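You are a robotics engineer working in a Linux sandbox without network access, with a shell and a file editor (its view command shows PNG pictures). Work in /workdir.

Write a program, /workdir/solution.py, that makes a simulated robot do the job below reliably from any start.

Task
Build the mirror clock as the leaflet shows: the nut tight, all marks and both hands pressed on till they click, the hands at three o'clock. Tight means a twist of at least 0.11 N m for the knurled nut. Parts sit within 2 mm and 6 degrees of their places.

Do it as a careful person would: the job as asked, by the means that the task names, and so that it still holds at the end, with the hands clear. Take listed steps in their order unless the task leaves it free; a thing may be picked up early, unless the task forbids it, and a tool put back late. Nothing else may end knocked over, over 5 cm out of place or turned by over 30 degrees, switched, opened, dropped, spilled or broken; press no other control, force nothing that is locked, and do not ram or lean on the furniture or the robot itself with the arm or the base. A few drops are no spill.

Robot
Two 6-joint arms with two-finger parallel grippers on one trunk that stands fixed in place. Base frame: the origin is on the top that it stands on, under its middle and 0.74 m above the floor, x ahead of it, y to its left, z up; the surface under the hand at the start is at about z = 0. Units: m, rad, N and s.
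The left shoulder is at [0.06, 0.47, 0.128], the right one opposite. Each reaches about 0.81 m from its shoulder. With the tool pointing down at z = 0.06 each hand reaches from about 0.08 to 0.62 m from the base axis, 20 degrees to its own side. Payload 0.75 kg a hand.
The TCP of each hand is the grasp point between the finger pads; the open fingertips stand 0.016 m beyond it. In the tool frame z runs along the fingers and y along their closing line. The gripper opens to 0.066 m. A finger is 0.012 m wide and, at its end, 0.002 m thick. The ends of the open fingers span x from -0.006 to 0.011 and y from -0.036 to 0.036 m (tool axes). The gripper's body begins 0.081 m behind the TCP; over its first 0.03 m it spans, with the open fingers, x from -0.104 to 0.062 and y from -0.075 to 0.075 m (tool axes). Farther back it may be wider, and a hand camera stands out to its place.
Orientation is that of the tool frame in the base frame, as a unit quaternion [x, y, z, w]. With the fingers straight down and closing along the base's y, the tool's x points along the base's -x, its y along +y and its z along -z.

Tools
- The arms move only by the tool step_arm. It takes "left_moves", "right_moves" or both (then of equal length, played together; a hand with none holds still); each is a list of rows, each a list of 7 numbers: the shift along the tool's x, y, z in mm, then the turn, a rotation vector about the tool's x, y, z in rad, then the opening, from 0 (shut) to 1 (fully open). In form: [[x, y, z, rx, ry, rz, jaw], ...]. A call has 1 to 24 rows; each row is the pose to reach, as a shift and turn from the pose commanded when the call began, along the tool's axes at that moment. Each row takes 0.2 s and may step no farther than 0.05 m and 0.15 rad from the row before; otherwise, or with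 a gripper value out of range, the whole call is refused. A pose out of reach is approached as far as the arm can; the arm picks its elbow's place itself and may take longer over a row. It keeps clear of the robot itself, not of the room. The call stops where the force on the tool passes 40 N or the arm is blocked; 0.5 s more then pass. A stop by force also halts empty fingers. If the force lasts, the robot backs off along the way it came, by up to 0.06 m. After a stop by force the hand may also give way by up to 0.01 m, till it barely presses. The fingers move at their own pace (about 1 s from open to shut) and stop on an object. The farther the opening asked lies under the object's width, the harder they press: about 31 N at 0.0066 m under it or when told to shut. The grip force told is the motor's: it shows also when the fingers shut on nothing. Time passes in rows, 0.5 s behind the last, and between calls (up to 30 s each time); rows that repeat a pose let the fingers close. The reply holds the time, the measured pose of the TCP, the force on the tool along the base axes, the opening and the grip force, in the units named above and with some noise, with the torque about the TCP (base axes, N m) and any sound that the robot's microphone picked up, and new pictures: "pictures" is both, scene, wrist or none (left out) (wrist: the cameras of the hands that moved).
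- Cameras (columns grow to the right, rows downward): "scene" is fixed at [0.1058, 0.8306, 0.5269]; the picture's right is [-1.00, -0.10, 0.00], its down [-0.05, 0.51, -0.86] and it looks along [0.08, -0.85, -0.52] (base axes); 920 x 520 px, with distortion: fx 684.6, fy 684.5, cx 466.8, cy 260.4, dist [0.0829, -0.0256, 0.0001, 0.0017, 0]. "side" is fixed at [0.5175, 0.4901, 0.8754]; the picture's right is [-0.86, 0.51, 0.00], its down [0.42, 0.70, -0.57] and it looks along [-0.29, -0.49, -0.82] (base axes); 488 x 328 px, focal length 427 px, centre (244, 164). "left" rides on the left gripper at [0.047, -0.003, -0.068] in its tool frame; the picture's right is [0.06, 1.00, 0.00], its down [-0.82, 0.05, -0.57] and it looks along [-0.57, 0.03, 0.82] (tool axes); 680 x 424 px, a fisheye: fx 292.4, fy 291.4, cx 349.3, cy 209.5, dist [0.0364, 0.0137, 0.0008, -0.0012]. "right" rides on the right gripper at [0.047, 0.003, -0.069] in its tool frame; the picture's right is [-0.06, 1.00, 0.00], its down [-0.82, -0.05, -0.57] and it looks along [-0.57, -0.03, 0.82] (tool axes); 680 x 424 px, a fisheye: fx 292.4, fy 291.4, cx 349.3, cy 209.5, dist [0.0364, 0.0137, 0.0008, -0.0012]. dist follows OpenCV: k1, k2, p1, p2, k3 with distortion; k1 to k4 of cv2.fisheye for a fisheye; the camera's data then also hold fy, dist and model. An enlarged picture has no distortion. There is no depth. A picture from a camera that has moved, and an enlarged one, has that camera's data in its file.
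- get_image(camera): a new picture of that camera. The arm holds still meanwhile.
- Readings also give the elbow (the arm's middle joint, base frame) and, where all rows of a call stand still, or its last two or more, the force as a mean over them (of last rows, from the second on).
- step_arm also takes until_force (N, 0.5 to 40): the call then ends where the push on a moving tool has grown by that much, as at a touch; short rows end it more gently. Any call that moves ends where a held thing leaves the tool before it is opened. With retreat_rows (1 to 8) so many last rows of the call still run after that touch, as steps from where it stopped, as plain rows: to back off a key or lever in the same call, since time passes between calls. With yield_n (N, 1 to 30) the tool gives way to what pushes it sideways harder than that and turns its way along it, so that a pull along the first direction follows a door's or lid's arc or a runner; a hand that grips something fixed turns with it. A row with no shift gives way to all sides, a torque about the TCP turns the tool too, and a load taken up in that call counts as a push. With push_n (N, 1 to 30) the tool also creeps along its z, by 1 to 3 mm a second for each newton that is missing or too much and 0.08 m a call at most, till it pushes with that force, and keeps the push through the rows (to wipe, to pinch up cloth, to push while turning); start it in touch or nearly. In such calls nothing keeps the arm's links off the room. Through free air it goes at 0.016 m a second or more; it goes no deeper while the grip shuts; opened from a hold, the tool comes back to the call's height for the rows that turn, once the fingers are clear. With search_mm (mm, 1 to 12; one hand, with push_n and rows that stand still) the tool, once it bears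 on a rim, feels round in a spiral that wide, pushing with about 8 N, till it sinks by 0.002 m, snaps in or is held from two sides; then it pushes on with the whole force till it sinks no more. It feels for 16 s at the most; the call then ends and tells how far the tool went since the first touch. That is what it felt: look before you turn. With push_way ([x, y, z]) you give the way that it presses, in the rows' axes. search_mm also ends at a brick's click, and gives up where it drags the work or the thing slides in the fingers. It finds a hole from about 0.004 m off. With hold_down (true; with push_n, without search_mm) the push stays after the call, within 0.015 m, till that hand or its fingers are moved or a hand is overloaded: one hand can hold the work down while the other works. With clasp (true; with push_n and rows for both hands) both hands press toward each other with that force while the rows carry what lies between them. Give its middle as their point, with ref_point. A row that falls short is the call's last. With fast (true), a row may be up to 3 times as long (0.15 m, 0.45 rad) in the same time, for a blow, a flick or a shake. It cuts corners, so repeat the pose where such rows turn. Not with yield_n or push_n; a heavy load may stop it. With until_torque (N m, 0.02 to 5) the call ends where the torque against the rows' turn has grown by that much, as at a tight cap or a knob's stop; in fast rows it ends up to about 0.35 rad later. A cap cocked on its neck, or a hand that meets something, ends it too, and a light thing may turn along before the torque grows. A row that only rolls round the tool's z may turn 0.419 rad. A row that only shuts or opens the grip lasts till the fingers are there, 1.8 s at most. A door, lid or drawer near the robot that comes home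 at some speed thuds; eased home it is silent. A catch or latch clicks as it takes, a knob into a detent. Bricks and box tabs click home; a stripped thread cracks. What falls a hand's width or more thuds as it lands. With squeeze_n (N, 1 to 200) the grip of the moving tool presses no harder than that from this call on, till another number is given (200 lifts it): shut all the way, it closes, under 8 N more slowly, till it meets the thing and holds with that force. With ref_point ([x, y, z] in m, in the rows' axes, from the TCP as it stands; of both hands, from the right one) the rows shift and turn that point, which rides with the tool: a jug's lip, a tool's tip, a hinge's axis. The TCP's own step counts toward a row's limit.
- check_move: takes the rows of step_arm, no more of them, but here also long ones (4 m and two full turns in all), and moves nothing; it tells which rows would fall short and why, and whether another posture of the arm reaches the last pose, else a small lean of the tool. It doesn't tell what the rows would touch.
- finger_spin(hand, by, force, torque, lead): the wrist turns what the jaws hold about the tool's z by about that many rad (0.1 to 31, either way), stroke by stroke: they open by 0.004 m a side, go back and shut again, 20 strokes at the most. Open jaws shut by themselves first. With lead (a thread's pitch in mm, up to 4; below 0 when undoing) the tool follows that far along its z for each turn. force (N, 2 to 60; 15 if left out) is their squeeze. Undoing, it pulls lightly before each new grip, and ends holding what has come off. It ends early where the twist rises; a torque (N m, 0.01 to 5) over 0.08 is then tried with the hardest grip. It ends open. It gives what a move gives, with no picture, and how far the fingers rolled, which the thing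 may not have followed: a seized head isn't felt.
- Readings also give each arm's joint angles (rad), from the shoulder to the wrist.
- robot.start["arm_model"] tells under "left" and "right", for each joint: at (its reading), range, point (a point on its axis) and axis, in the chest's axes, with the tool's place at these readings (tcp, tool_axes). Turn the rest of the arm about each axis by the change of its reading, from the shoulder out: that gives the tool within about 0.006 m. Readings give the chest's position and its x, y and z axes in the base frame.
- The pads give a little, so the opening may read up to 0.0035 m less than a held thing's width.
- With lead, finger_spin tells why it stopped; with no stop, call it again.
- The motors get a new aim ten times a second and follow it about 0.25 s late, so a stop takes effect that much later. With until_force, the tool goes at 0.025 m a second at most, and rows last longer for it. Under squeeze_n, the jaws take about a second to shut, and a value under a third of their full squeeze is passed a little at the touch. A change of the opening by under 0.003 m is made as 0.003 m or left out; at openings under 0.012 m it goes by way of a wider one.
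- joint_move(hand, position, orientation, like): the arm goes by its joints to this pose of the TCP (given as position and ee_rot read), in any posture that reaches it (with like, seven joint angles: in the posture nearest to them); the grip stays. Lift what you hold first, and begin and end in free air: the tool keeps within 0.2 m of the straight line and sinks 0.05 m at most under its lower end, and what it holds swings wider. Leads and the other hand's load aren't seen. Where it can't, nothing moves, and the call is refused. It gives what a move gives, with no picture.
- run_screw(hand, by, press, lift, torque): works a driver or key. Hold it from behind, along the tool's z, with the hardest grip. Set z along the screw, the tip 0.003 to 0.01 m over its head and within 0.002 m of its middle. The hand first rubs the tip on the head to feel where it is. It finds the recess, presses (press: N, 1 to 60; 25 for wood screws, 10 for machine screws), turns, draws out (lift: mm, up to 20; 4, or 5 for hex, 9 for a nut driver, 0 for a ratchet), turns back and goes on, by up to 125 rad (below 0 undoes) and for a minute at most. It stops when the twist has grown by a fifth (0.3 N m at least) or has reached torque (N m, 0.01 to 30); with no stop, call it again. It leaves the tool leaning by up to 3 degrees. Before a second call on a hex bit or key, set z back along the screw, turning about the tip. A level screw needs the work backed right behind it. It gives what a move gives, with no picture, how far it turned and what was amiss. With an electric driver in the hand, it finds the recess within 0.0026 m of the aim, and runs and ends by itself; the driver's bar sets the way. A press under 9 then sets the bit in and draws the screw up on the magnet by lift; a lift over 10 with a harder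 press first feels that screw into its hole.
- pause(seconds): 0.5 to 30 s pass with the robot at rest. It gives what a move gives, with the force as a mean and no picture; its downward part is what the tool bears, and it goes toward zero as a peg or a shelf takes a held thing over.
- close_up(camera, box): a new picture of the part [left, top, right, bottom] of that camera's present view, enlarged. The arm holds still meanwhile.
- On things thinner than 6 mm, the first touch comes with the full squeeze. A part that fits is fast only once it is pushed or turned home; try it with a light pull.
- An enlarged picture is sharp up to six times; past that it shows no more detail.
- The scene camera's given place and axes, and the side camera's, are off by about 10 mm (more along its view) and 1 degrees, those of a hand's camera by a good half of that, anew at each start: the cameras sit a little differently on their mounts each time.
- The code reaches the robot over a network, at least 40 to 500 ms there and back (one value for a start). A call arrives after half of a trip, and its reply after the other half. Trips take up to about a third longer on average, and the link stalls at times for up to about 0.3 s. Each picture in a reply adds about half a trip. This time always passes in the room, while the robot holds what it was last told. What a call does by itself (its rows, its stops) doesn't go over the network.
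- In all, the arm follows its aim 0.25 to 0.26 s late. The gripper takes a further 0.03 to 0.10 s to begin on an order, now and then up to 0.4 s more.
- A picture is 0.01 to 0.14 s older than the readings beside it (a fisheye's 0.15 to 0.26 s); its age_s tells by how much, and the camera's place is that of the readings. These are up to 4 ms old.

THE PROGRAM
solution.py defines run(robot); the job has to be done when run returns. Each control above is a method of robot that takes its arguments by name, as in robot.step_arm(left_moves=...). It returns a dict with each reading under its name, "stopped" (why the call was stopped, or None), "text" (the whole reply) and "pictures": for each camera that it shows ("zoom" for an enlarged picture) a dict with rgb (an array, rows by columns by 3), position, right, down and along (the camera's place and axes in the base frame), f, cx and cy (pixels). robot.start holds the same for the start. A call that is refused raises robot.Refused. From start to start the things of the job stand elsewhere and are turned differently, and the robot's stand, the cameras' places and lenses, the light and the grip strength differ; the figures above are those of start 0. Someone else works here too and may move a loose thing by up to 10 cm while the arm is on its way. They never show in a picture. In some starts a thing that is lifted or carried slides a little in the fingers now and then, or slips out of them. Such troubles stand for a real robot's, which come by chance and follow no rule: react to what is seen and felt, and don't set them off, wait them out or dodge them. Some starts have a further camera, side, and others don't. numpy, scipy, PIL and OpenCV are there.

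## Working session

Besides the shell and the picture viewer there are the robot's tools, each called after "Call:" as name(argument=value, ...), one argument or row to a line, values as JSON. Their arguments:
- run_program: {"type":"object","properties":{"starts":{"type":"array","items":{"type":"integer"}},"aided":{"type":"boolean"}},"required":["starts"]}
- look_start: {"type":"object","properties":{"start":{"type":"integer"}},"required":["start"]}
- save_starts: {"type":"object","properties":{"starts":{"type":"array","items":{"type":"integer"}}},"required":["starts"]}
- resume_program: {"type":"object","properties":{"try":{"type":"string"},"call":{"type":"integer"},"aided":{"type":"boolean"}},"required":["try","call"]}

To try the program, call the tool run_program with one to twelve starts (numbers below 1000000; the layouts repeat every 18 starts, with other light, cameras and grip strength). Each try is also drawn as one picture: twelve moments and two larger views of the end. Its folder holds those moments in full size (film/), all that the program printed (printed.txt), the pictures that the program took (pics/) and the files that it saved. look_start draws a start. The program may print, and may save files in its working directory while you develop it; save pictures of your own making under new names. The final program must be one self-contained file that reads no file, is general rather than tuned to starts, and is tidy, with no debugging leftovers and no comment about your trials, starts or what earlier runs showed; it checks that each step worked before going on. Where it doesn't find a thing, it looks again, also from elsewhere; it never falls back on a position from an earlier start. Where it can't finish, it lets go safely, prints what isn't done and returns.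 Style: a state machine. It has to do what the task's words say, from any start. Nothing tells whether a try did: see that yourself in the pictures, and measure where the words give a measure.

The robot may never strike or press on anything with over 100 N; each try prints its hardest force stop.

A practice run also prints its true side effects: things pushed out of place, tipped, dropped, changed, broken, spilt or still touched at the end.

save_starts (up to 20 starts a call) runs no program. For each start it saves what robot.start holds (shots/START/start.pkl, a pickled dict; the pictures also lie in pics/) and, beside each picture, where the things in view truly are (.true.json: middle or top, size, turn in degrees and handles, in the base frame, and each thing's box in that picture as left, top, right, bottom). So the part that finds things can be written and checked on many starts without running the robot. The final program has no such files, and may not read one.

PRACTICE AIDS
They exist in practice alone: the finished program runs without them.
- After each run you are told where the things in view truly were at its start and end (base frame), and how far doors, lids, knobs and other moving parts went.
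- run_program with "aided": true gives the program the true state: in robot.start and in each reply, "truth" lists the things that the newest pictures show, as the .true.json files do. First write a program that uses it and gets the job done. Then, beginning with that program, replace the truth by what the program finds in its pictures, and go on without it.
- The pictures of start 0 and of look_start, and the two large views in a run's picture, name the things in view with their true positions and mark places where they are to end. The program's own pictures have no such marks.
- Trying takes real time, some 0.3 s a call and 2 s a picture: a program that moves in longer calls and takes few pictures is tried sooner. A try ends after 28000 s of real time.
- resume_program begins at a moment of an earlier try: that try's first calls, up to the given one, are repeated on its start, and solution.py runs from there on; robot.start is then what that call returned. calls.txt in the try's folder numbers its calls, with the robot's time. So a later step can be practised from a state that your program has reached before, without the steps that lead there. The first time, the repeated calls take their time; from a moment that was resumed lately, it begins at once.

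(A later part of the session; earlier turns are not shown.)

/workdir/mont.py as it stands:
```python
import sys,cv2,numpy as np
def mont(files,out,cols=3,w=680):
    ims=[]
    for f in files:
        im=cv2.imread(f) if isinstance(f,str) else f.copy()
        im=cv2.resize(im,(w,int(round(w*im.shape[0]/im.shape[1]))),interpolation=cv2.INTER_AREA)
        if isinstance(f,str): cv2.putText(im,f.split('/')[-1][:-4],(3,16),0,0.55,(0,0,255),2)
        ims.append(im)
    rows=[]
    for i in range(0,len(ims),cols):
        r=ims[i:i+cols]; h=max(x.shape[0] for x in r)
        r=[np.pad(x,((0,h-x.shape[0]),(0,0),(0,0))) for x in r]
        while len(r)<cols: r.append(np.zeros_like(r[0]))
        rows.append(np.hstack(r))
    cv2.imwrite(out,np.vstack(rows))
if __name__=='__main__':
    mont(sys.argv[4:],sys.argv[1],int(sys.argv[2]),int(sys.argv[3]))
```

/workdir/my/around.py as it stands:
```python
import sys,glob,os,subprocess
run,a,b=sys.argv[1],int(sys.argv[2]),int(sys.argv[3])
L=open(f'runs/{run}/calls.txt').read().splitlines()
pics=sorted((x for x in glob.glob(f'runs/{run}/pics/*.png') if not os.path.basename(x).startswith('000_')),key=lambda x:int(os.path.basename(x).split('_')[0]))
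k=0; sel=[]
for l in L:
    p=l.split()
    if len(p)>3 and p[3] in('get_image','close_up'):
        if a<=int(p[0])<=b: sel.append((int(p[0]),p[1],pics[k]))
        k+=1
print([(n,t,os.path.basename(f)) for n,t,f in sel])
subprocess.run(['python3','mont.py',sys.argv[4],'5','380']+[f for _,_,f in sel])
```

Call:
run_program(
  starts=[108,110,116,117,150,155,109,120,111,122,124,130],
)

```text
start 108: the program ran to its end; ended at 1706 s after 1060 calls; force stops 0; side effects: none; picture: runs/044_start108/film.png
truly, at the start (base frame, m): centre rosette middle [0.378, 0.243, 0.013], turned -49.0 degrees; yellow round mark middle [0.259, -0.241, 0.016], turned -152.0 degrees; green round mark middle [0.287, -0.365, 0.011], turned -179.0 degrees; red diamond mark middle [0.32, -0.182, 0.016], turned -39.0 degrees; green round mark middle [0.157, -0.161, 0.011], turned -91.0 degrees; yellow round mark middle [0.165, -0.278, 0.012], turned -74.0 degrees; red diamond mark middle [0.215, -0.24, 0.016], turned 12.0 degrees; yellow round mark middle [0.272, 0.162, 0.016], turned 29.0 degrees; green round mark middle [0.27, 0.22, 0.016], turned 46.0 degrees; red diamond mark middle [0.158, 0.359, 0.008], turned -61.0 degrees; green round mark middle [0.117, 0.213, 0.008], turned 60.0 degrees; yellow round mark middle [0.218, 0.183, 0.016], turned 1.0 degrees; red diamond mark middle [0.115, 0.106, 0.008], turned -130.0 degrees; knurled nut middle [0.374, -0.329, 0.013], turned 102.0 degrees; hour hand middle [0.372, 0.149, 0.013], turned 147.0 degrees; minute hand middle [0.399, -0.248, 0.015], turned 155.0 degrees
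truly, at the end (base frame, m): centre rosette middle [0.298, -0.026, 0.041], turned -90.0 degrees; yellow round mark middle [0.383, -0.075, 0.039], turned -148.0 degrees; green round mark middle [0.347, -0.111, 0.039], turned 49.0 degrees; red diamond mark middle [0.395, -0.027, 0.039], turned -89.0 degrees; green round mark middle [0.25, -0.111, 0.039], turned -142.0 degrees; yellow round mark middle [0.215, -0.076, 0.039], turned 3.0 degrees; red diamond mark middle [0.299, -0.124, 0.039], turned 91.0 degrees; yellow round mark middle [0.214, 0.021, 0.039], turned 28.0 degrees; green round mark middle [0.249, 0.057, 0.039], turned 40.0 degrees; red diamond mark middle [0.201, -0.028, 0.039], turned -179.0 degrees; green round mark middle [0.346, 0.057, 0.039], turned 74.0 degrees; yellow round mark middle [0.382, 0.022, 0.039], turned 2.0 degrees; red diamond mark middle [0.298, 0.07, 0.039], turned -90.0 degrees; knurled nut middle [0.298, -0.027, 0.05], turned 124.0 degrees; hour hand middle [0.299, -0.051, 0.062], turned -89.0 degrees; minute hand middle [0.334, -0.027, 0.073], turned -90.0 degrees
nut, screw: the part is no longer in the hand
hour hand, pick: the left arm was stopped (stopped in row 3 (left hand): the held thing left the tool; the commanded pose is now the measured one)
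hour hand, insert: a pose is out of reach
The clock is built.

start 110: the program ran to its end; ended at 1319 s after 885 calls; force stops 0; side effects: none; picture: runs/044_start110/film.png
truly, at the start (base frame, m): centre rosette middle [0.375, 0.244, 0.013], turned -153.0 degrees; yellow round mark middle [0.222, -0.242, 0.016], turned -73.0 degrees; green round mark middle [0.251, -0.309, 0.016], turned -4.0 degrees; red diamond mark middle [0.27, -0.182, 0.016], turned -39.0 degrees; green round mark middle [0.172, -0.161, 0.016], turned -154.0 degrees; yellow round mark middle [0.106, -0.338, 0.011], turned -86.0 degrees; red diamond mark middle [0.165, -0.24, 0.016], turned 12.0 degrees; yellow round mark middle [0.198, 0.143, 0.016], turned 57.0 degrees; green round mark middle [0.24, 0.236, 0.016], turned 86.0 degrees; red diamond mark middle [0.22, 0.28, 0.016], turned 63.0 degrees; green round mark middle [-0.006, 0.322, 0.008], turned 106.0 degrees; yellow round mark middle [0.115, 0.223, 0.012], turned 101.0 degrees; red diamond mark middle [0.037, 0.097, 0.008], turned -117.0 degrees; knurled nut middle [0.318, -0.265, 0.013], turned 115.0 degrees; hour hand middle [0.297, 0.192, 0.013], turned -65.0 degrees; minute hand middle [0.388, -0.183, 0.015], turned -75.0 degrees
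truly, at the end (base frame, m): centre rosette middle [0.253, -0.02, 0.041], turned -160.0 degrees; yellow round mark middle [0.339, -0.067, 0.039], turned -72.0 degrees; green round mark middle [0.304, -0.103, 0.039], turned 8.0 degrees; red diamond mark middle [0.35, -0.018, 0.039], turned -89.0 degrees; green round mark middle [0.207, -0.106, 0.039], turned 160.0 degrees; yellow round mark middle [0.171, -0.072, 0.039], turned 86.0 degrees; red diamond mark middle [0.256, -0.118, 0.039], turned 2.0 degrees; yellow round mark middle [0.168, 0.025, 0.039], turned 54.0 degrees; green round mark middle [0.299, 0.065, 0.039], turned 87.0 degrees; red diamond mark middle [0.156, -0.024, 0.039], turned 92.0 degrees; green round mark middle [0.202, 0.062, 0.039], turned 136.0 degrees; yellow round mark middle [0.336, 0.03, 0.039], turned -143.0 degrees; red diamond mark middle [0.25, 0.076, 0.039], turned -88.0 degrees; knurled nut middle [0.253, -0.021, 0.05], turned 134.0 degrees; hour hand middle [0.254, -0.045, 0.062], turned -88.0 degrees; minute hand middle [0.289, -0.019, 0.073], turned -88.0 degrees
The clock is built.

start 116: the program ran to its end; ended at 1375 s after 921 calls; force stops 0; side effects: none; picture: runs/044_start116/film.png
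truly, at the start (base frame, m): centre rosette middle [0.431, 0.294, 0.013], turned -27.0 degrees; yellow round mark middle [0.272, -0.192, 0.016], turned -73.0 degrees; green round mark middle [0.231, -0.281, 0.016], turned 12.0 degrees; red diamond mark middle [0.343, -0.122, 0.016], turned -179.0 degrees; green round mark middle [0.19, -0.106, 0.016], turned -157.0 degrees; yellow round mark middle [0.165, -0.303, 0.012], turned 156.0 degrees; red diamond mark middle [0.163, -0.151, 0.012], turned 29.0 degrees; yellow round mark middle [0.272, 0.187, 0.016], turned 98.0 degrees; green round mark middle [0.267, 0.291, 0.016], turned -32.0 degrees; red diamond mark middle [0.276, 0.359, 0.016], turned -77.0 degrees; green round mark middle [0.156, 0.375, 0.011], turned -87.0 degrees; yellow round mark middle [0.2, 0.293, 0.016], turned -13.0 degrees; red diamond mark middle [0.065, 0.154, 0.008], turned 163.0 degrees; knurled nut middle [0.313, -0.256, 0.013], turned 106.0 degrees; hour hand middle [0.335, 0.225, 0.013], turned -1.0 degrees; minute hand middle [0.389, -0.141, 0.015], turned -1.0 degrees
truly, at the end (base frame, m): centre rosette middle [0.297, 0.042, 0.041], turned -53.0 degrees; yellow round mark middle [0.382, -0.004, 0.039], turned -73.0 degrees; green round mark middle [0.347, -0.041, 0.039], turned 18.0 degrees; red diamond mark middle [0.2, 0.041, 0.039], turned -179.0 degrees; green round mark middle [0.25, -0.042, 0.039], turned -163.0 degrees; yellow round mark middle [0.214, -0.008, 0.039], turned 160.0 degrees; red diamond mark middle [0.299, -0.054, 0.039], turned -89.0 degrees; yellow round mark middle [0.212, 0.089, 0.039], turned 97.0 degrees; green round mark middle [0.344, 0.127, 0.039], turned -39.0 degrees; red diamond mark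 middle [0.394, 0.044, 0.039], turned -89.0 degrees; green round mark middle [0.247, 0.126, 0.039], turned 86.0 degrees; yellow round mark middle [0.38, 0.093, 0.039], turned -18.0 degrees; red diamond mark middle [0.295, 0.139, 0.039], turned -180.0 degrees; knurled nut middle [0.297, 0.042, 0.05], turned 115.0 degrees; hour hand middle [0.298, 0.019, 0.062], turned -88.0 degrees; minute hand middle [0.333, 0.043, 0.073], turned -90.0 degrees
minute hand, insert: the part does not go in
The clock is built.

start 117: the program ran to its end; ended at 1127 s after 875 calls; force stops 0; side effects: none; picture: runs/044_start117/film.png
truly, at the start (base frame, m): centre rosette middle [0.429, 0.35, 0.013], turned 175.0 degrees; yellow round mark middle [0.271, -0.178, 0.016], turned 83.0 degrees; green round mark middle [0.295, -0.293, 0.016], turned 138.0 degrees; red diamond mark middle [0.344, -0.136, 0.016], turned -83.0 degrees; green round mark middle [0.182, -0.107, 0.016], turned 85.0 degrees; yellow round mark middle [0.187, -0.266, 0.016], turned -119.0 degrees; red diamond mark middle [0.205, -0.177, 0.016], turned -15.0 degrees; yellow round mark middle [0.28, 0.217, 0.016], turned 83.0 degrees; green round mark middle [0.27, 0.27, 0.016], turned 46.0 degrees; red diamond mark middle [0.28, 0.37, 0.016], turned -132.0 degrees; green round mark middle [0.195, 0.421, 0.008], turned 166.0 degrees; yellow round mark middle [0.149, 0.277, 0.008], turned -122.0 degrees; red diamond mark middle [0.12, 0.152, 0.008], turned 176.0 degrees; knurled nut middle [0.325, -0.195, 0.013], turned 17.0 degrees; hour hand middle [0.344, 0.228, 0.013], turned 157.0 degrees; minute hand middle [0.396, -0.185, 0.015], turned -170.0 degrees
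truly, at the end (base frame, m): centre rosette middle [0.293, 0.059, 0.041], turned 127.0 degrees; yellow round mark middle [0.378, 0.012, 0.039], turned 40.0 degrees; green round mark middle [0.343, -0.024, 0.039], turned 144.0 degrees; red diamond mark middle [0.196, 0.057, 0.039], turned -88.0 degrees; green round mark middle [0.246, -0.026, 0.039], turned 25.0 degrees; yellow round mark middle [0.21, 0.008, 0.039], turned -117.0 degrees; red diamond mark middle [0.295, -0.038, 0.039], turned 1.0 degrees; yellow round mark middle [0.208, 0.105, 0.039], turned 74.0 degrees; green round mark middle [0.34, 0.143, 0.039], turned 78.0 degrees; red diamond mark middle [0.39, 0.06, 0.039], turned -179.0 degrees; green round mark middle [0.243, 0.142, 0.039], turned 146.0 degrees; yellow round mark middle [0.376, 0.109, 0.039], turned -108.0 degrees; red diamond mark middle [0.291, 0.156, 0.039], turned -179.0 degrees; knurled nut middle [0.293, 0.059, 0.05], turned 39.0 degrees; hour hand middle [0.293, 0.035, 0.062], turned -89.0 degrees; minute hand middle [0.329, 0.059, 0.073], turned -89.0 degrees
The clock is built.

start 150: the program ran to its end; ended at 1009 s after 863 calls; force stops 0; side effects: none; picture: runs/044_start150/film.png
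truly, at the start (base frame, m): centre rosette middle [0.368, 0.317, 0.005], turned -2.0 degrees; yellow round mark middle [0.272, -0.292, 0.016], turned -73.0 degrees; green round mark middle [0.29, -0.343, 0.016], turned 90.0 degrees; red diamond mark middle [0.335, -0.262, 0.016], turned -24.0 degrees; green round mark middle [0.193, -0.239, 0.016], turned 61.0 degrees; yellow round mark middle [0.203, -0.372, 0.016], turned 21.0 degrees; red diamond mark middle [0.199, -0.314, 0.016], turned 66.0 degrees; yellow round mark middle [0.272, 0.112, 0.016], turned 29.0 degrees; green round mark middle [0.27, 0.17, 0.016], turned 46.0 degrees; red diamond mark middle [0.27, 0.23, 0.016], turned 63.0 degrees; green round mark middle [0.186, 0.342, 0.008], turned 118.0 degrees; yellow round mark middle [0.041, 0.123, 0.008], turned 36.0 degrees; red diamond mark middle [0.204, 0.149, 0.016], turned 91.0 degrees; knurled nut middle [0.335, -0.33, 0.013], turned -90.0 degrees; hour hand middle [0.378, 0.137, 0.013], turned 6.0 degrees; minute hand middle [0.41, -0.257, 0.015], turned 126.0 degrees
truly, at the end (base frame, m): centre rosette middle [0.303, -0.065, 0.041], turned -53.0 degrees; yellow round mark middle [0.387, -0.115, 0.039], turned -68.0 degrees; green round mark middle [0.351, -0.15, 0.039], turned 74.0 degrees; red diamond mark middle [0.4, -0.066, 0.039], turned 0.0 degrees; green round mark middle [0.254, -0.15, 0.039], turned 57.0 degrees; yellow round mark middle [0.219, -0.114, 0.039], turned 39.0 degrees; red diamond mark middle [0.303, -0.163, 0.039], turned 90.0 degrees; yellow round mark middle [0.387, -0.018, 0.039], turned 17.0 degrees; green round mark middle [0.351, 0.018, 0.039], turned -30.0 degrees; red diamond mark middle [0.206, -0.066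, 0.039], turned 90.0 degrees; green round mark middle [0.254, 0.018, 0.039], turned 108.0 degrees; yellow round mark middle [0.219, -0.017, 0.039], turned 38.0 degrees; red diamond mark middle [0.303, 0.031, 0.039], turned 90.0 degrees; knurled nut middle [0.303, -0.066, 0.05], turned -76.0 degrees; hour hand middle [0.303, -0.09, 0.062], turned -90.0 degrees; minute hand middle [0.339, -0.066, 0.073], turned -90.0 degrees
The clock is built.

start 155: the program ran to its end; ended at 1415 s after 1036 calls; force stops 0; side effects: none; picture: runs/044_start155/film.png
truly, at the start (base frame, m): centre rosette middle [0.427, 0.195, 0.013], turned -176.0 degrees; yellow round mark middle [0.272, -0.342, 0.016], turned -73.0 degrees; green round mark middle [0.232, -0.467, 0.011], turned 177.0 degrees; red diamond mark middle [0.348, -0.274, 0.016], turned -6.0 degrees; green round mark middle [0.213, -0.27, 0.016], turned 97.0 degrees; yellow round mark middle [0.177, -0.465, 0.011], turned -173.0 degrees; red diamond mark middle [0.215, -0.34, 0.016], turned 12.0 degrees; yellow round mark middle [0.272, 0.062, 0.016], turned 29.0 degrees; green round mark middle [0.27, 0.12, 0.016], turned 46.0 degrees; red diamond mark middle [0.27, 0.18, 0.016], turned 63.0 degrees; green round mark middle [0.218, 0.205, 0.016], turned 152.0 degrees; yellow round mark middle [0.115, 0.109, 0.008], turned 101.0 degrees; red diamond mark middle [0.164, 0.095, 0.012], turned -160.0 degrees; knurled nut middle [0.334, -0.453, 0.011], turned -72.0 degrees; hour hand middle [0.325, 0.081, 0.013], turned 117.0 degrees; minute hand middle [0.396, -0.335, 0.015], turned -170.0 degrees
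truly, at the end (base frame, m): centre rosette middle [0.3, -0.124, 0.041], turned 90.0 degrees; yellow round mark middle [0.217, -0.172, 0.039], turned -50.0 degrees; green round mark middle [0.349, -0.207, 0.039], turned 40.0 degrees; red diamond mark middle [0.398, -0.123, 0.039], turned 0.0 degrees; green round mark middle [0.252, -0.207, 0.039], turned 95.0 degrees; yellow round mark middle [0.385, -0.172, 0.039], turned -103.0 degrees; red diamond mark middle [0.3, -0.22, 0.039], turned 0.0 degrees; yellow round mark middle [0.385, -0.075, 0.039], turned 20.0 degrees; green round mark middle [0.252, -0.039, 0.039], turned 41.0 degrees; red diamond mark middle [0.204, -0.123, 0.039], turned 90.0 degrees; green round mark middle [0.349, -0.039, 0.039], turned 158.0 degrees; yellow round mark middle [0.217, -0.075, 0.039], turned 105.0 degrees; red diamond mark middle [0.301, -0.026, 0.039], turned -90.0 degrees; knurled nut middle [0.301, -0.123, 0.05], turned 61.0 degrees; hour hand middle [0.3, -0.147, 0.062], turned -90.0 degrees; minute hand middle [0.336, -0.125, 0.073], turned -93.0 degrees
The clock is built.

start 109: the program ran to its end; ended at 1062 s after 861 calls; force stops 0; side effects: none; picture: runs/044_start109/film.png
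truly, at the start (base frame, m): centre rosette middle [0.285, 0.342, 0.011], turned 59.0 degrees; yellow round mark middle [0.165, -0.214, 0.016], turned 111.0 degrees; green round mark middle [0.193, -0.264, 0.016], turned -115.0 degrees; red diamond mark middle [0.22, -0.182, 0.016], turned -39.0 degrees; green round mark middle [0.118, -0.18, 0.016], turned -22.0 degrees; yellow round mark middle [0.121, -0.271, 0.016], turned 161.0 degrees; red diamond mark middle [0.11, -0.225, 0.016], turned -14.0 degrees; yellow round mark middle [0.172, 0.162, 0.016], turned 29.0 degrees; green round mark middle [0.17, 0.22, 0.016], turned 46.0 degrees; red diamond mark middle [0.173, 0.297, 0.016], turned -23.0 degrees; green round mark middle [0.067, 0.326, 0.012], turned -46.0 degrees; yellow round mark middle [0.093, 0.249, 0.016], turned 128.0 degrees; red diamond mark middle [0.084, 0.155, 0.016], turned -171.0 degrees; knurled nut middle [0.229, -0.348, 0.013], turned 86.0 degrees; hour hand middle [0.293, 0.155, 0.013], turned -135.0 degrees; minute hand middle [0.308, -0.191, 0.015], turned -147.0 degrees
truly, at the end (base frame, m): centre rosette middle [0.205, -0.011, 0.041], turned 90.0 degrees; yellow round mark middle [0.289, -0.06, 0.039], turned 106.0 degrees; green round mark middle [0.254, -0.095, 0.039], turned -116.0 degrees; red diamond mark middle [0.302, -0.011, 0.039], turned -90.0 degrees; green round mark middle [0.157, -0.095, 0.039], turned -27.0 degrees; yellow round mark middle [0.121, -0.06, 0.039], turned 166.0 degrees; red diamond mark middle [0.206, -0.108, 0.039], turned -90.0 degrees; yellow round mark middle [0.121, 0.037, 0.039], turned 27.0 degrees; green round mark middle [0.254, 0.073, 0.039], turned 53.0 degrees; red diamond mark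 middle [0.108, -0.011, 0.039], turned 0.0 degrees; green round mark middle [0.157, 0.073, 0.039], turned -51.0 degrees; yellow round mark middle [0.289, 0.037, 0.039], turned 144.0 degrees; red diamond mark middle [0.205, 0.086, 0.039], turned -90.0 degrees; knurled nut middle [0.205, -0.011, 0.05], turned 101.0 degrees; hour hand middle [0.205, -0.035, 0.062], turned -90.0 degrees; minute hand middle [0.241, -0.012, 0.073], turned -91.0 degrees
The clock is built.

start 120: the program ran to its end; ended at 1253 s after 819 calls; force stops 0; side effects: none; picture: runs/044_start120/film.png
truly, at the start (base frame, m): centre rosette middle [0.289, 0.242, 0.013], turned -156.0 degrees; yellow round mark middle [0.197, -0.231, 0.016], turned -20.0 degrees; green round mark middle [0.204, -0.302, 0.016], turned 37.0 degrees; red diamond mark middle [0.22, -0.182, 0.016], turned -39.0 degrees; green round mark middle [0.135, -0.162, 0.016], turned -161.0 degrees; yellow round mark middle [0.127, -0.332, 0.016], turned -167.0 degrees; red diamond mark middle [0.078, -0.273, 0.016], turned -139.0 degrees; yellow round mark middle [0.172, 0.162, 0.016], turned 29.0 degrees; green round mark middle [0.17, 0.22, 0.016], turned 46.0 degrees; red diamond mark middle [0.17, 0.28, 0.016], turned 63.0 degrees; green round mark middle [0.15, 0.329, 0.016], turned 48.0 degrees; yellow round mark middle [0.091, 0.235, 0.016], turned -153.0 degrees; red diamond mark middle [0.104, 0.169, 0.016], turned -18.0 degrees; knurled nut middle [0.245, -0.347, 0.013], turned -174.0 degrees; hour hand middle [0.292, 0.159, 0.013], turned 175.0 degrees; minute hand middle [0.294, -0.207, 0.015], turned 41.0 degrees
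truly, at the end (base frame, m): centre rosette middle [0.207, -0.012, 0.041], turned 162.0 degrees; yellow round mark middle [0.291, -0.061, 0.039], turned -15.0 degrees; green round mark middle [0.255, -0.096, 0.039], turned 39.0 degrees; red diamond mark middle [0.304, -0.013, 0.039], turned -90.0 degrees; green round mark middle [0.158, -0.096, 0.039], turned -163.0 degrees; yellow round mark middle [0.123, -0.061, 0.039], turned -155.0 degrees; red diamond mark middle [0.207, -0.109, 0.039], turned 180.0 degrees; yellow round mark middle [0.123, 0.036, 0.039], turned 26.0 degrees; green round mark middle [0.256, 0.072, 0.039], turned 52.0 degrees; red diamond mark middle [0.11, -0.012, 0.039], turned 89.0 degrees; green round mark middle [0.159, 0.072, 0.039], turned 38.0 degrees; yellow round mark middle [0.291, 0.036, 0.039], turned -149.0 degrees; red diamond mark middle [0.207, 0.085, 0.039], turned 0.0 degrees; knurled nut middle [0.207, -0.012, 0.05], turned -162.0 degrees; hour hand middle [0.207, -0.036, 0.062], turned -90.0 degrees; minute hand middle [0.243, -0.013, 0.073], turned -91.0 degrees
The clock is built.

start 111: the program ran to its end; ended at 1041 s after 795 calls; force stops 0; side effects: none; picture: runs/044_start111/film.png
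truly, at the start (base frame, m): centre rosette middle [0.306, 0.305, 0.013], turned -141.0 degrees; yellow round mark middle [0.222, -0.242, 0.016], turned -73.0 degrees; green round mark middle [0.238, -0.29, 0.016], turned 42.0 degrees; red diamond mark middle [0.292, -0.2, 0.016], turned 155.0 degrees; green round mark middle [0.145, -0.185, 0.016], turned 174.0 degrees; yellow round mark middle [0.205, -0.36, 0.012], turned 115.0 degrees; red diamond mark middle [0.127, -0.239, 0.016], turned 63.0 degrees; yellow round mark middle [0.222, 0.162, 0.016], turned 29.0 degrees; green round mark middle [0.225, 0.257, 0.016], turned -64.0 degrees; red diamond mark middle [0.223, 0.314, 0.016], turned -40.0 degrees; green round mark middle [0.15, 0.287, 0.016], turned 140.0 degrees; yellow round mark middle [0.024, 0.186, 0.008], turned -64.0 degrees; red diamond mark middle [0.052, 0.108, 0.008], turned 30.0 degrees; knurled nut middle [0.285, -0.28, 0.013], turned -90.0 degrees; hour hand middle [0.299, 0.163, 0.013], turned 106.0 degrees; minute hand middle [0.346, -0.235, 0.015], turned -170.0 degrees
truly, at the end (base frame, m): centre rosette middle [0.256, -0.014, 0.041], turned -161.0 degrees; yellow round mark middle [0.172, -0.063, 0.039], turned -61.0 degrees; green round mark middle [0.305, -0.098, 0.039], turned 50.0 degrees; red diamond mark middle [0.353, -0.014, 0.039], turned -179.0 degrees; green round mark middle [0.208, -0.099, 0.039], turned 172.0 degrees; yellow round mark middle [0.34, -0.062, 0.039], turned 163.0 degrees; red diamond mark middle [0.257, -0.111, 0.039], turned 1.0 degrees; yellow round mark middle [0.171, 0.034, 0.039], turned 27.0 degrees; green round mark middle [0.304, 0.07, 0.039], turned -72.0 degrees; red diamond mark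 middle [0.159, -0.015, 0.039], turned 0.0 degrees; green round mark middle [0.207, 0.069, 0.039], turned 130.0 degrees; yellow round mark middle [0.339, 0.035, 0.039], turned -29.0 degrees; red diamond mark middle [0.255, 0.083, 0.039], turned 90.0 degrees; knurled nut middle [0.256, -0.014, 0.05], turned -103.0 degrees; hour hand middle [0.256, -0.038, 0.062], turned -90.0 degrees; minute hand middle [0.292, -0.016, 0.073], turned -92.0 degrees
The clock is built.

start 122: the program ran to its end; ended at 1270 s after 874 calls; force stops 0; side effects: none; picture: runs/044_start122/film.png
truly, at the start (base frame, m): centre rosette middle [0.437, 0.287, 0.013], turned -27.0 degrees; yellow round mark middle [0.272, -0.192, 0.016], turned -73.0 degrees; green round mark middle [0.269, -0.279, 0.016], turned 116.0 degrees; red diamond mark middle [0.32, -0.132, 0.016], turned -39.0 degrees; green round mark middle [0.224, -0.118, 0.016], turned -105.0 degrees; yellow round mark middle [0.162, -0.266, 0.011], turned 90.0 degrees; red diamond mark middle [0.215, -0.19, 0.016], turned 12.0 degrees; yellow round mark middle [0.254, 0.227, 0.016], turned 161.0 degrees; green round mark middle [0.27, 0.27, 0.016], turned 46.0 degrees; red diamond mark middle [0.274, 0.379, 0.016], turned -125.0 degrees; green round mark middle [0.204, 0.444, 0.008], turned 9.0 degrees; yellow round mark middle [0.136, 0.219, 0.008], turned 27.0 degrees; red diamond mark middle [0.203, 0.199, 0.016], turned -100.0 degrees; knurled nut middle [0.355, -0.271, 0.013], turned 104.0 degrees; hour hand middle [0.358, 0.24, 0.013], turned 70.0 degrees; minute hand middle [0.422, -0.137, 0.015], turned 48.0 degrees
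truly, at the end (base frame, m): centre rosette middle [0.307, 0.038, 0.041], turned -90.0 degrees; yellow round mark middle [0.392, -0.009, 0.039], turned -68.0 degrees; green round mark middle [0.357, -0.045, 0.039], turned 119.0 degrees; red diamond mark middle [0.211, 0.038, 0.039], turned -90.0 degrees; green round mark middle [0.26, -0.046, 0.039], turned -108.0 degrees; yellow round mark middle [0.224, -0.011, 0.039], turned -24.0 degrees; red diamond mark middle [0.309, -0.059, 0.039], turned 1.0 degrees; yellow round mark middle [0.223, 0.086, 0.039], turned 152.0 degrees; green round mark middle [0.356, 0.123, 0.039], turned 37.0 degrees; red diamond mark middle [0.307, 0.135, 0.039], turned 180.0 degrees; green round mark middle [0.259, 0.122, 0.039], turned -26.0 degrees; yellow round mark middle [0.391, 0.088, 0.039], turned 41.0 degrees; red diamond mark middle [0.405, 0.039, 0.039], turned -90.0 degrees; knurled nut middle [0.308, 0.038, 0.05], turned 131.0 degrees; hour hand middle [0.308, 0.015, 0.062], turned -90.0 degrees; minute hand middle [0.344, 0.038, 0.073], turned -91.0 degrees
The clock is built.

start 124: the program ran to its end; ended at 1300 s after 949 calls; force stops 0; side effects: none; picture: runs/044_start124/film.png
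truly, at the start (base frame, m): centre rosette middle [0.399, 0.217, 0.013], turned 97.0 degrees; yellow round mark middle [0.22, -0.204, 0.016], turned 18.0 degrees; green round mark middle [0.192, -0.306, 0.016], turned -130.0 degrees; red diamond mark middle [0.286, -0.177, 0.016], turned 71.0 degrees; green round mark middle [0.163, -0.164, 0.016], turned 7.0 degrees; yellow round mark middle [0.145, -0.291, 0.016], turned 123.0 degrees; red diamond mark middle [0.132, -0.215, 0.016], turned 40.0 degrees; yellow round mark middle [0.222, 0.162, 0.016], turned 29.0 degrees; green round mark middle [0.22, 0.22, 0.016], turned 46.0 degrees; red diamond mark middle [0.185, 0.351, 0.01], turned 3.0 degrees; green round mark middle [0.054, 0.232, 0.008], turned 148.0 degrees; yellow round mark middle [0.162, 0.222, 0.016], turned 97.0 degrees; red diamond mark middle [0.042, 0.124, 0.008], turned 72.0 degrees; knurled nut middle [0.263, -0.257, 0.013], turned 14.0 degrees; hour hand middle [0.328, 0.198, 0.013], turned 99.0 degrees; minute hand middle [0.346, -0.235, 0.015], turned -170.0 degrees
truly, at the end (base frame, m): centre rosette middle [0.252, -0.013, 0.041], turned -19.0 degrees; yellow round mark middle [0.168, -0.061, 0.039], turned 25.0 degrees; green round mark middle [0.203, -0.097, 0.039], turned -118.0 degrees; red diamond mark middle [0.349, -0.014, 0.039], turned 90.0 degrees; green round mark middle [0.3, -0.098, 0.039], turned 8.0 degrees; yellow round mark middle [0.336, -0.062, 0.039], turned 119.0 degrees; red diamond mark middle [0.251, -0.11, 0.039], turned 0.0 degrees; yellow round mark middle [0.336, 0.035, 0.039], turned 44.0 degrees; green round mark middle [0.204, 0.071, 0.039], turned -2.0 degrees; red diamond mark middle [0.155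, -0.012, 0.039], turned 0.0 degrees; green round mark middle [0.301, 0.07, 0.039], turned 149.0 degrees; yellow round mark middle [0.168, 0.036, 0.039], turned 94.0 degrees; red diamond mark middle [0.253, 0.084, 0.039], turned 89.0 degrees; knurled nut middle [0.252, -0.013, 0.05], turned 16.0 degrees; hour hand middle [0.252, -0.037, 0.062], turned -91.0 degrees; minute hand middle [0.288, -0.015, 0.073], turned -93.0 degrees
red mark at 6, pick: the fingers did not close on the part
The clock is built.

start 130: the program ran to its end; ended at 1109 s after 831 calls; force stops 0; side effects: none; picture: runs/044_start130/film.png
truly, at the start (base frame, m): centre rosette middle [0.403, 0.262, 0.013], turned 17.0 degrees; yellow round mark middle [0.272, -0.292, 0.016], turned -73.0 degrees; green round mark middle [0.274, -0.352, 0.016], turned -56.0 degrees; red diamond mark middle [0.32, -0.232, 0.016], turned -39.0 degrees; green round mark middle [0.246, -0.235, 0.016], turned -163.0 degrees; yellow round mark middle [0.202, -0.351, 0.016], turned -22.0 degrees; red diamond mark middle [0.154, -0.277, 0.01], turned 100.0 degrees; yellow round mark middle [0.272, 0.112, 0.016], turned 29.0 degrees; green round mark middle [0.262, 0.215, 0.016], turned -163.0 degrees; red diamond mark middle [0.277, 0.288, 0.013], turned 74.0 degrees; green round mark middle [0.185, 0.239, 0.016], turned -43.0 degrees; yellow round mark middle [0.06, 0.162, 0.008], turned 127.0 degrees; red diamond mark middle [0.057, 0.071, 0.008], turned -61.0 degrees; knurled nut middle [0.381, -0.365, 0.013], turned -31.0 degrees; hour hand middle [0.404, 0.152, 0.013], turned 29.0 degrees; minute hand middle [0.415, -0.286, 0.015], turned -164.0 degrees
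truly, at the end (base frame, m): centre rosette middle [0.299, -0.067, 0.041], turned -18.0 degrees; yellow round mark middle [0.383, -0.114, 0.039], turned -72.0 degrees; green round mark middle [0.348, -0.15, 0.039], turned -51.0 degrees; red diamond mark middle [0.396, -0.066, 0.039], turned 0.0 degrees; green round mark middle [0.251, -0.151, 0.039], turned -161.0 degrees; yellow round mark middle [0.215, -0.115, 0.039], turned -7.0 degrees; red diamond mark middle [0.299, -0.163, 0.039], turned -179.0 degrees; yellow round mark middle [0.382, -0.017, 0.039], turned 35.0 degrees; green round mark middle [0.347, 0.018, 0.039], turned -126.0 degrees; red diamond mark middle [0.202, -0.067, 0.039], turned -180.0 degrees; green round mark middle [0.25, 0.017, 0.039], turned -50.0 degrees; yellow round mark middle [0.214, -0.018, 0.039], turned 141.0 degrees; red diamond mark middle [0.298, 0.031, 0.039], turned 91.0 degrees; knurled nut middle [0.299, -0.066, 0.05], turned 0.0 degrees; hour hand middle [0.299, -0.09, 0.062], turned -90.0 degrees; minute hand middle [0.335, -0.065, 0.073], turned -88.0 degrees
The clock is built.
```

View /workdir/runs/044_start108/film.png

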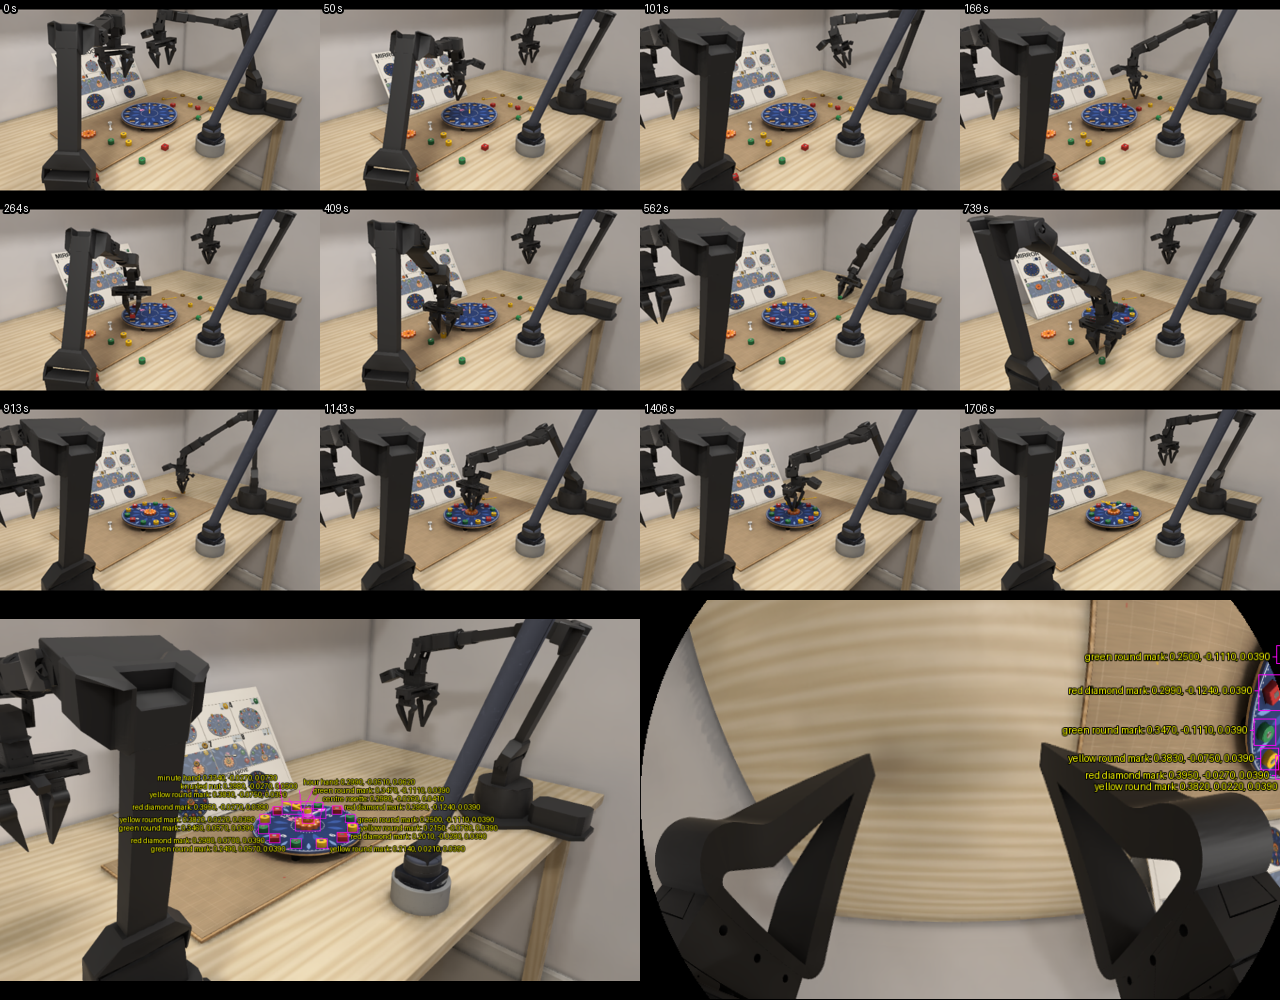

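```bash
cd /workdir; grep joint_move runs/044_start108/calls.txt; python3 my/around.py 044_start108 865 1010 /tmp/a.png; cmp solution.py my/final_044.py && cmp solution.py runs/044_start108/solution.py && echo same
```

```text
1 1.0 s joint_move
4 5.1 s joint_move
828 1339.2 s joint_move
904 1447.9 s joint_move
[(883, '1414.3', '946_right.png'), (884, '1415.0', '947_zoom.png'), (888, '1426.4', '951_left.png'), (889, '1427.0', '952_zoom.png'), (892, '1430.8', '955_left.png'), (893, '1431.3', '956_zoom.png'), (907, '1452.7', '970_left.png'), (910, '1458.1', '973_left.png'), (913, '1462.2', '976_left.png'), (914, '1462.8', '977_zoom.png'), (917, '1466.8', '980_left.png'), (918, '1467.3', '981_zoom.png'), (927, '1483.8', '991_left.png'), (928, '1484.5', '992_zoom.png'), (940, '1501.9', '1004_left.png'), (941, '1502.6', '1005_zoom.png'), (945, '1515.2', '1009_left.png'), (946, '1516.0', '1010_zoom.png'), (959, '1542.3', '1023_right.png'), (960, '1542.8', '1024_zoom.png'), (963, '1547.2', '1027_right.png'), (964, '1547.7', '1028_zoom.png'), (974, '1564.9', '1039_right.png'), (975, '1565.6', '1040_zoom.png'), (986, '1580.1', '1051_right.png'), (987, '1580.8', '1052_zoom.png'), (995, '1595.9', '1060_right.png'), (996, '1596.6', '1061_zoom.png'), (1007, '1619.9', '1072_right.png'), (1008, '1620.7', '1073_zoom.png')]
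same
```

View /tmp/a.png

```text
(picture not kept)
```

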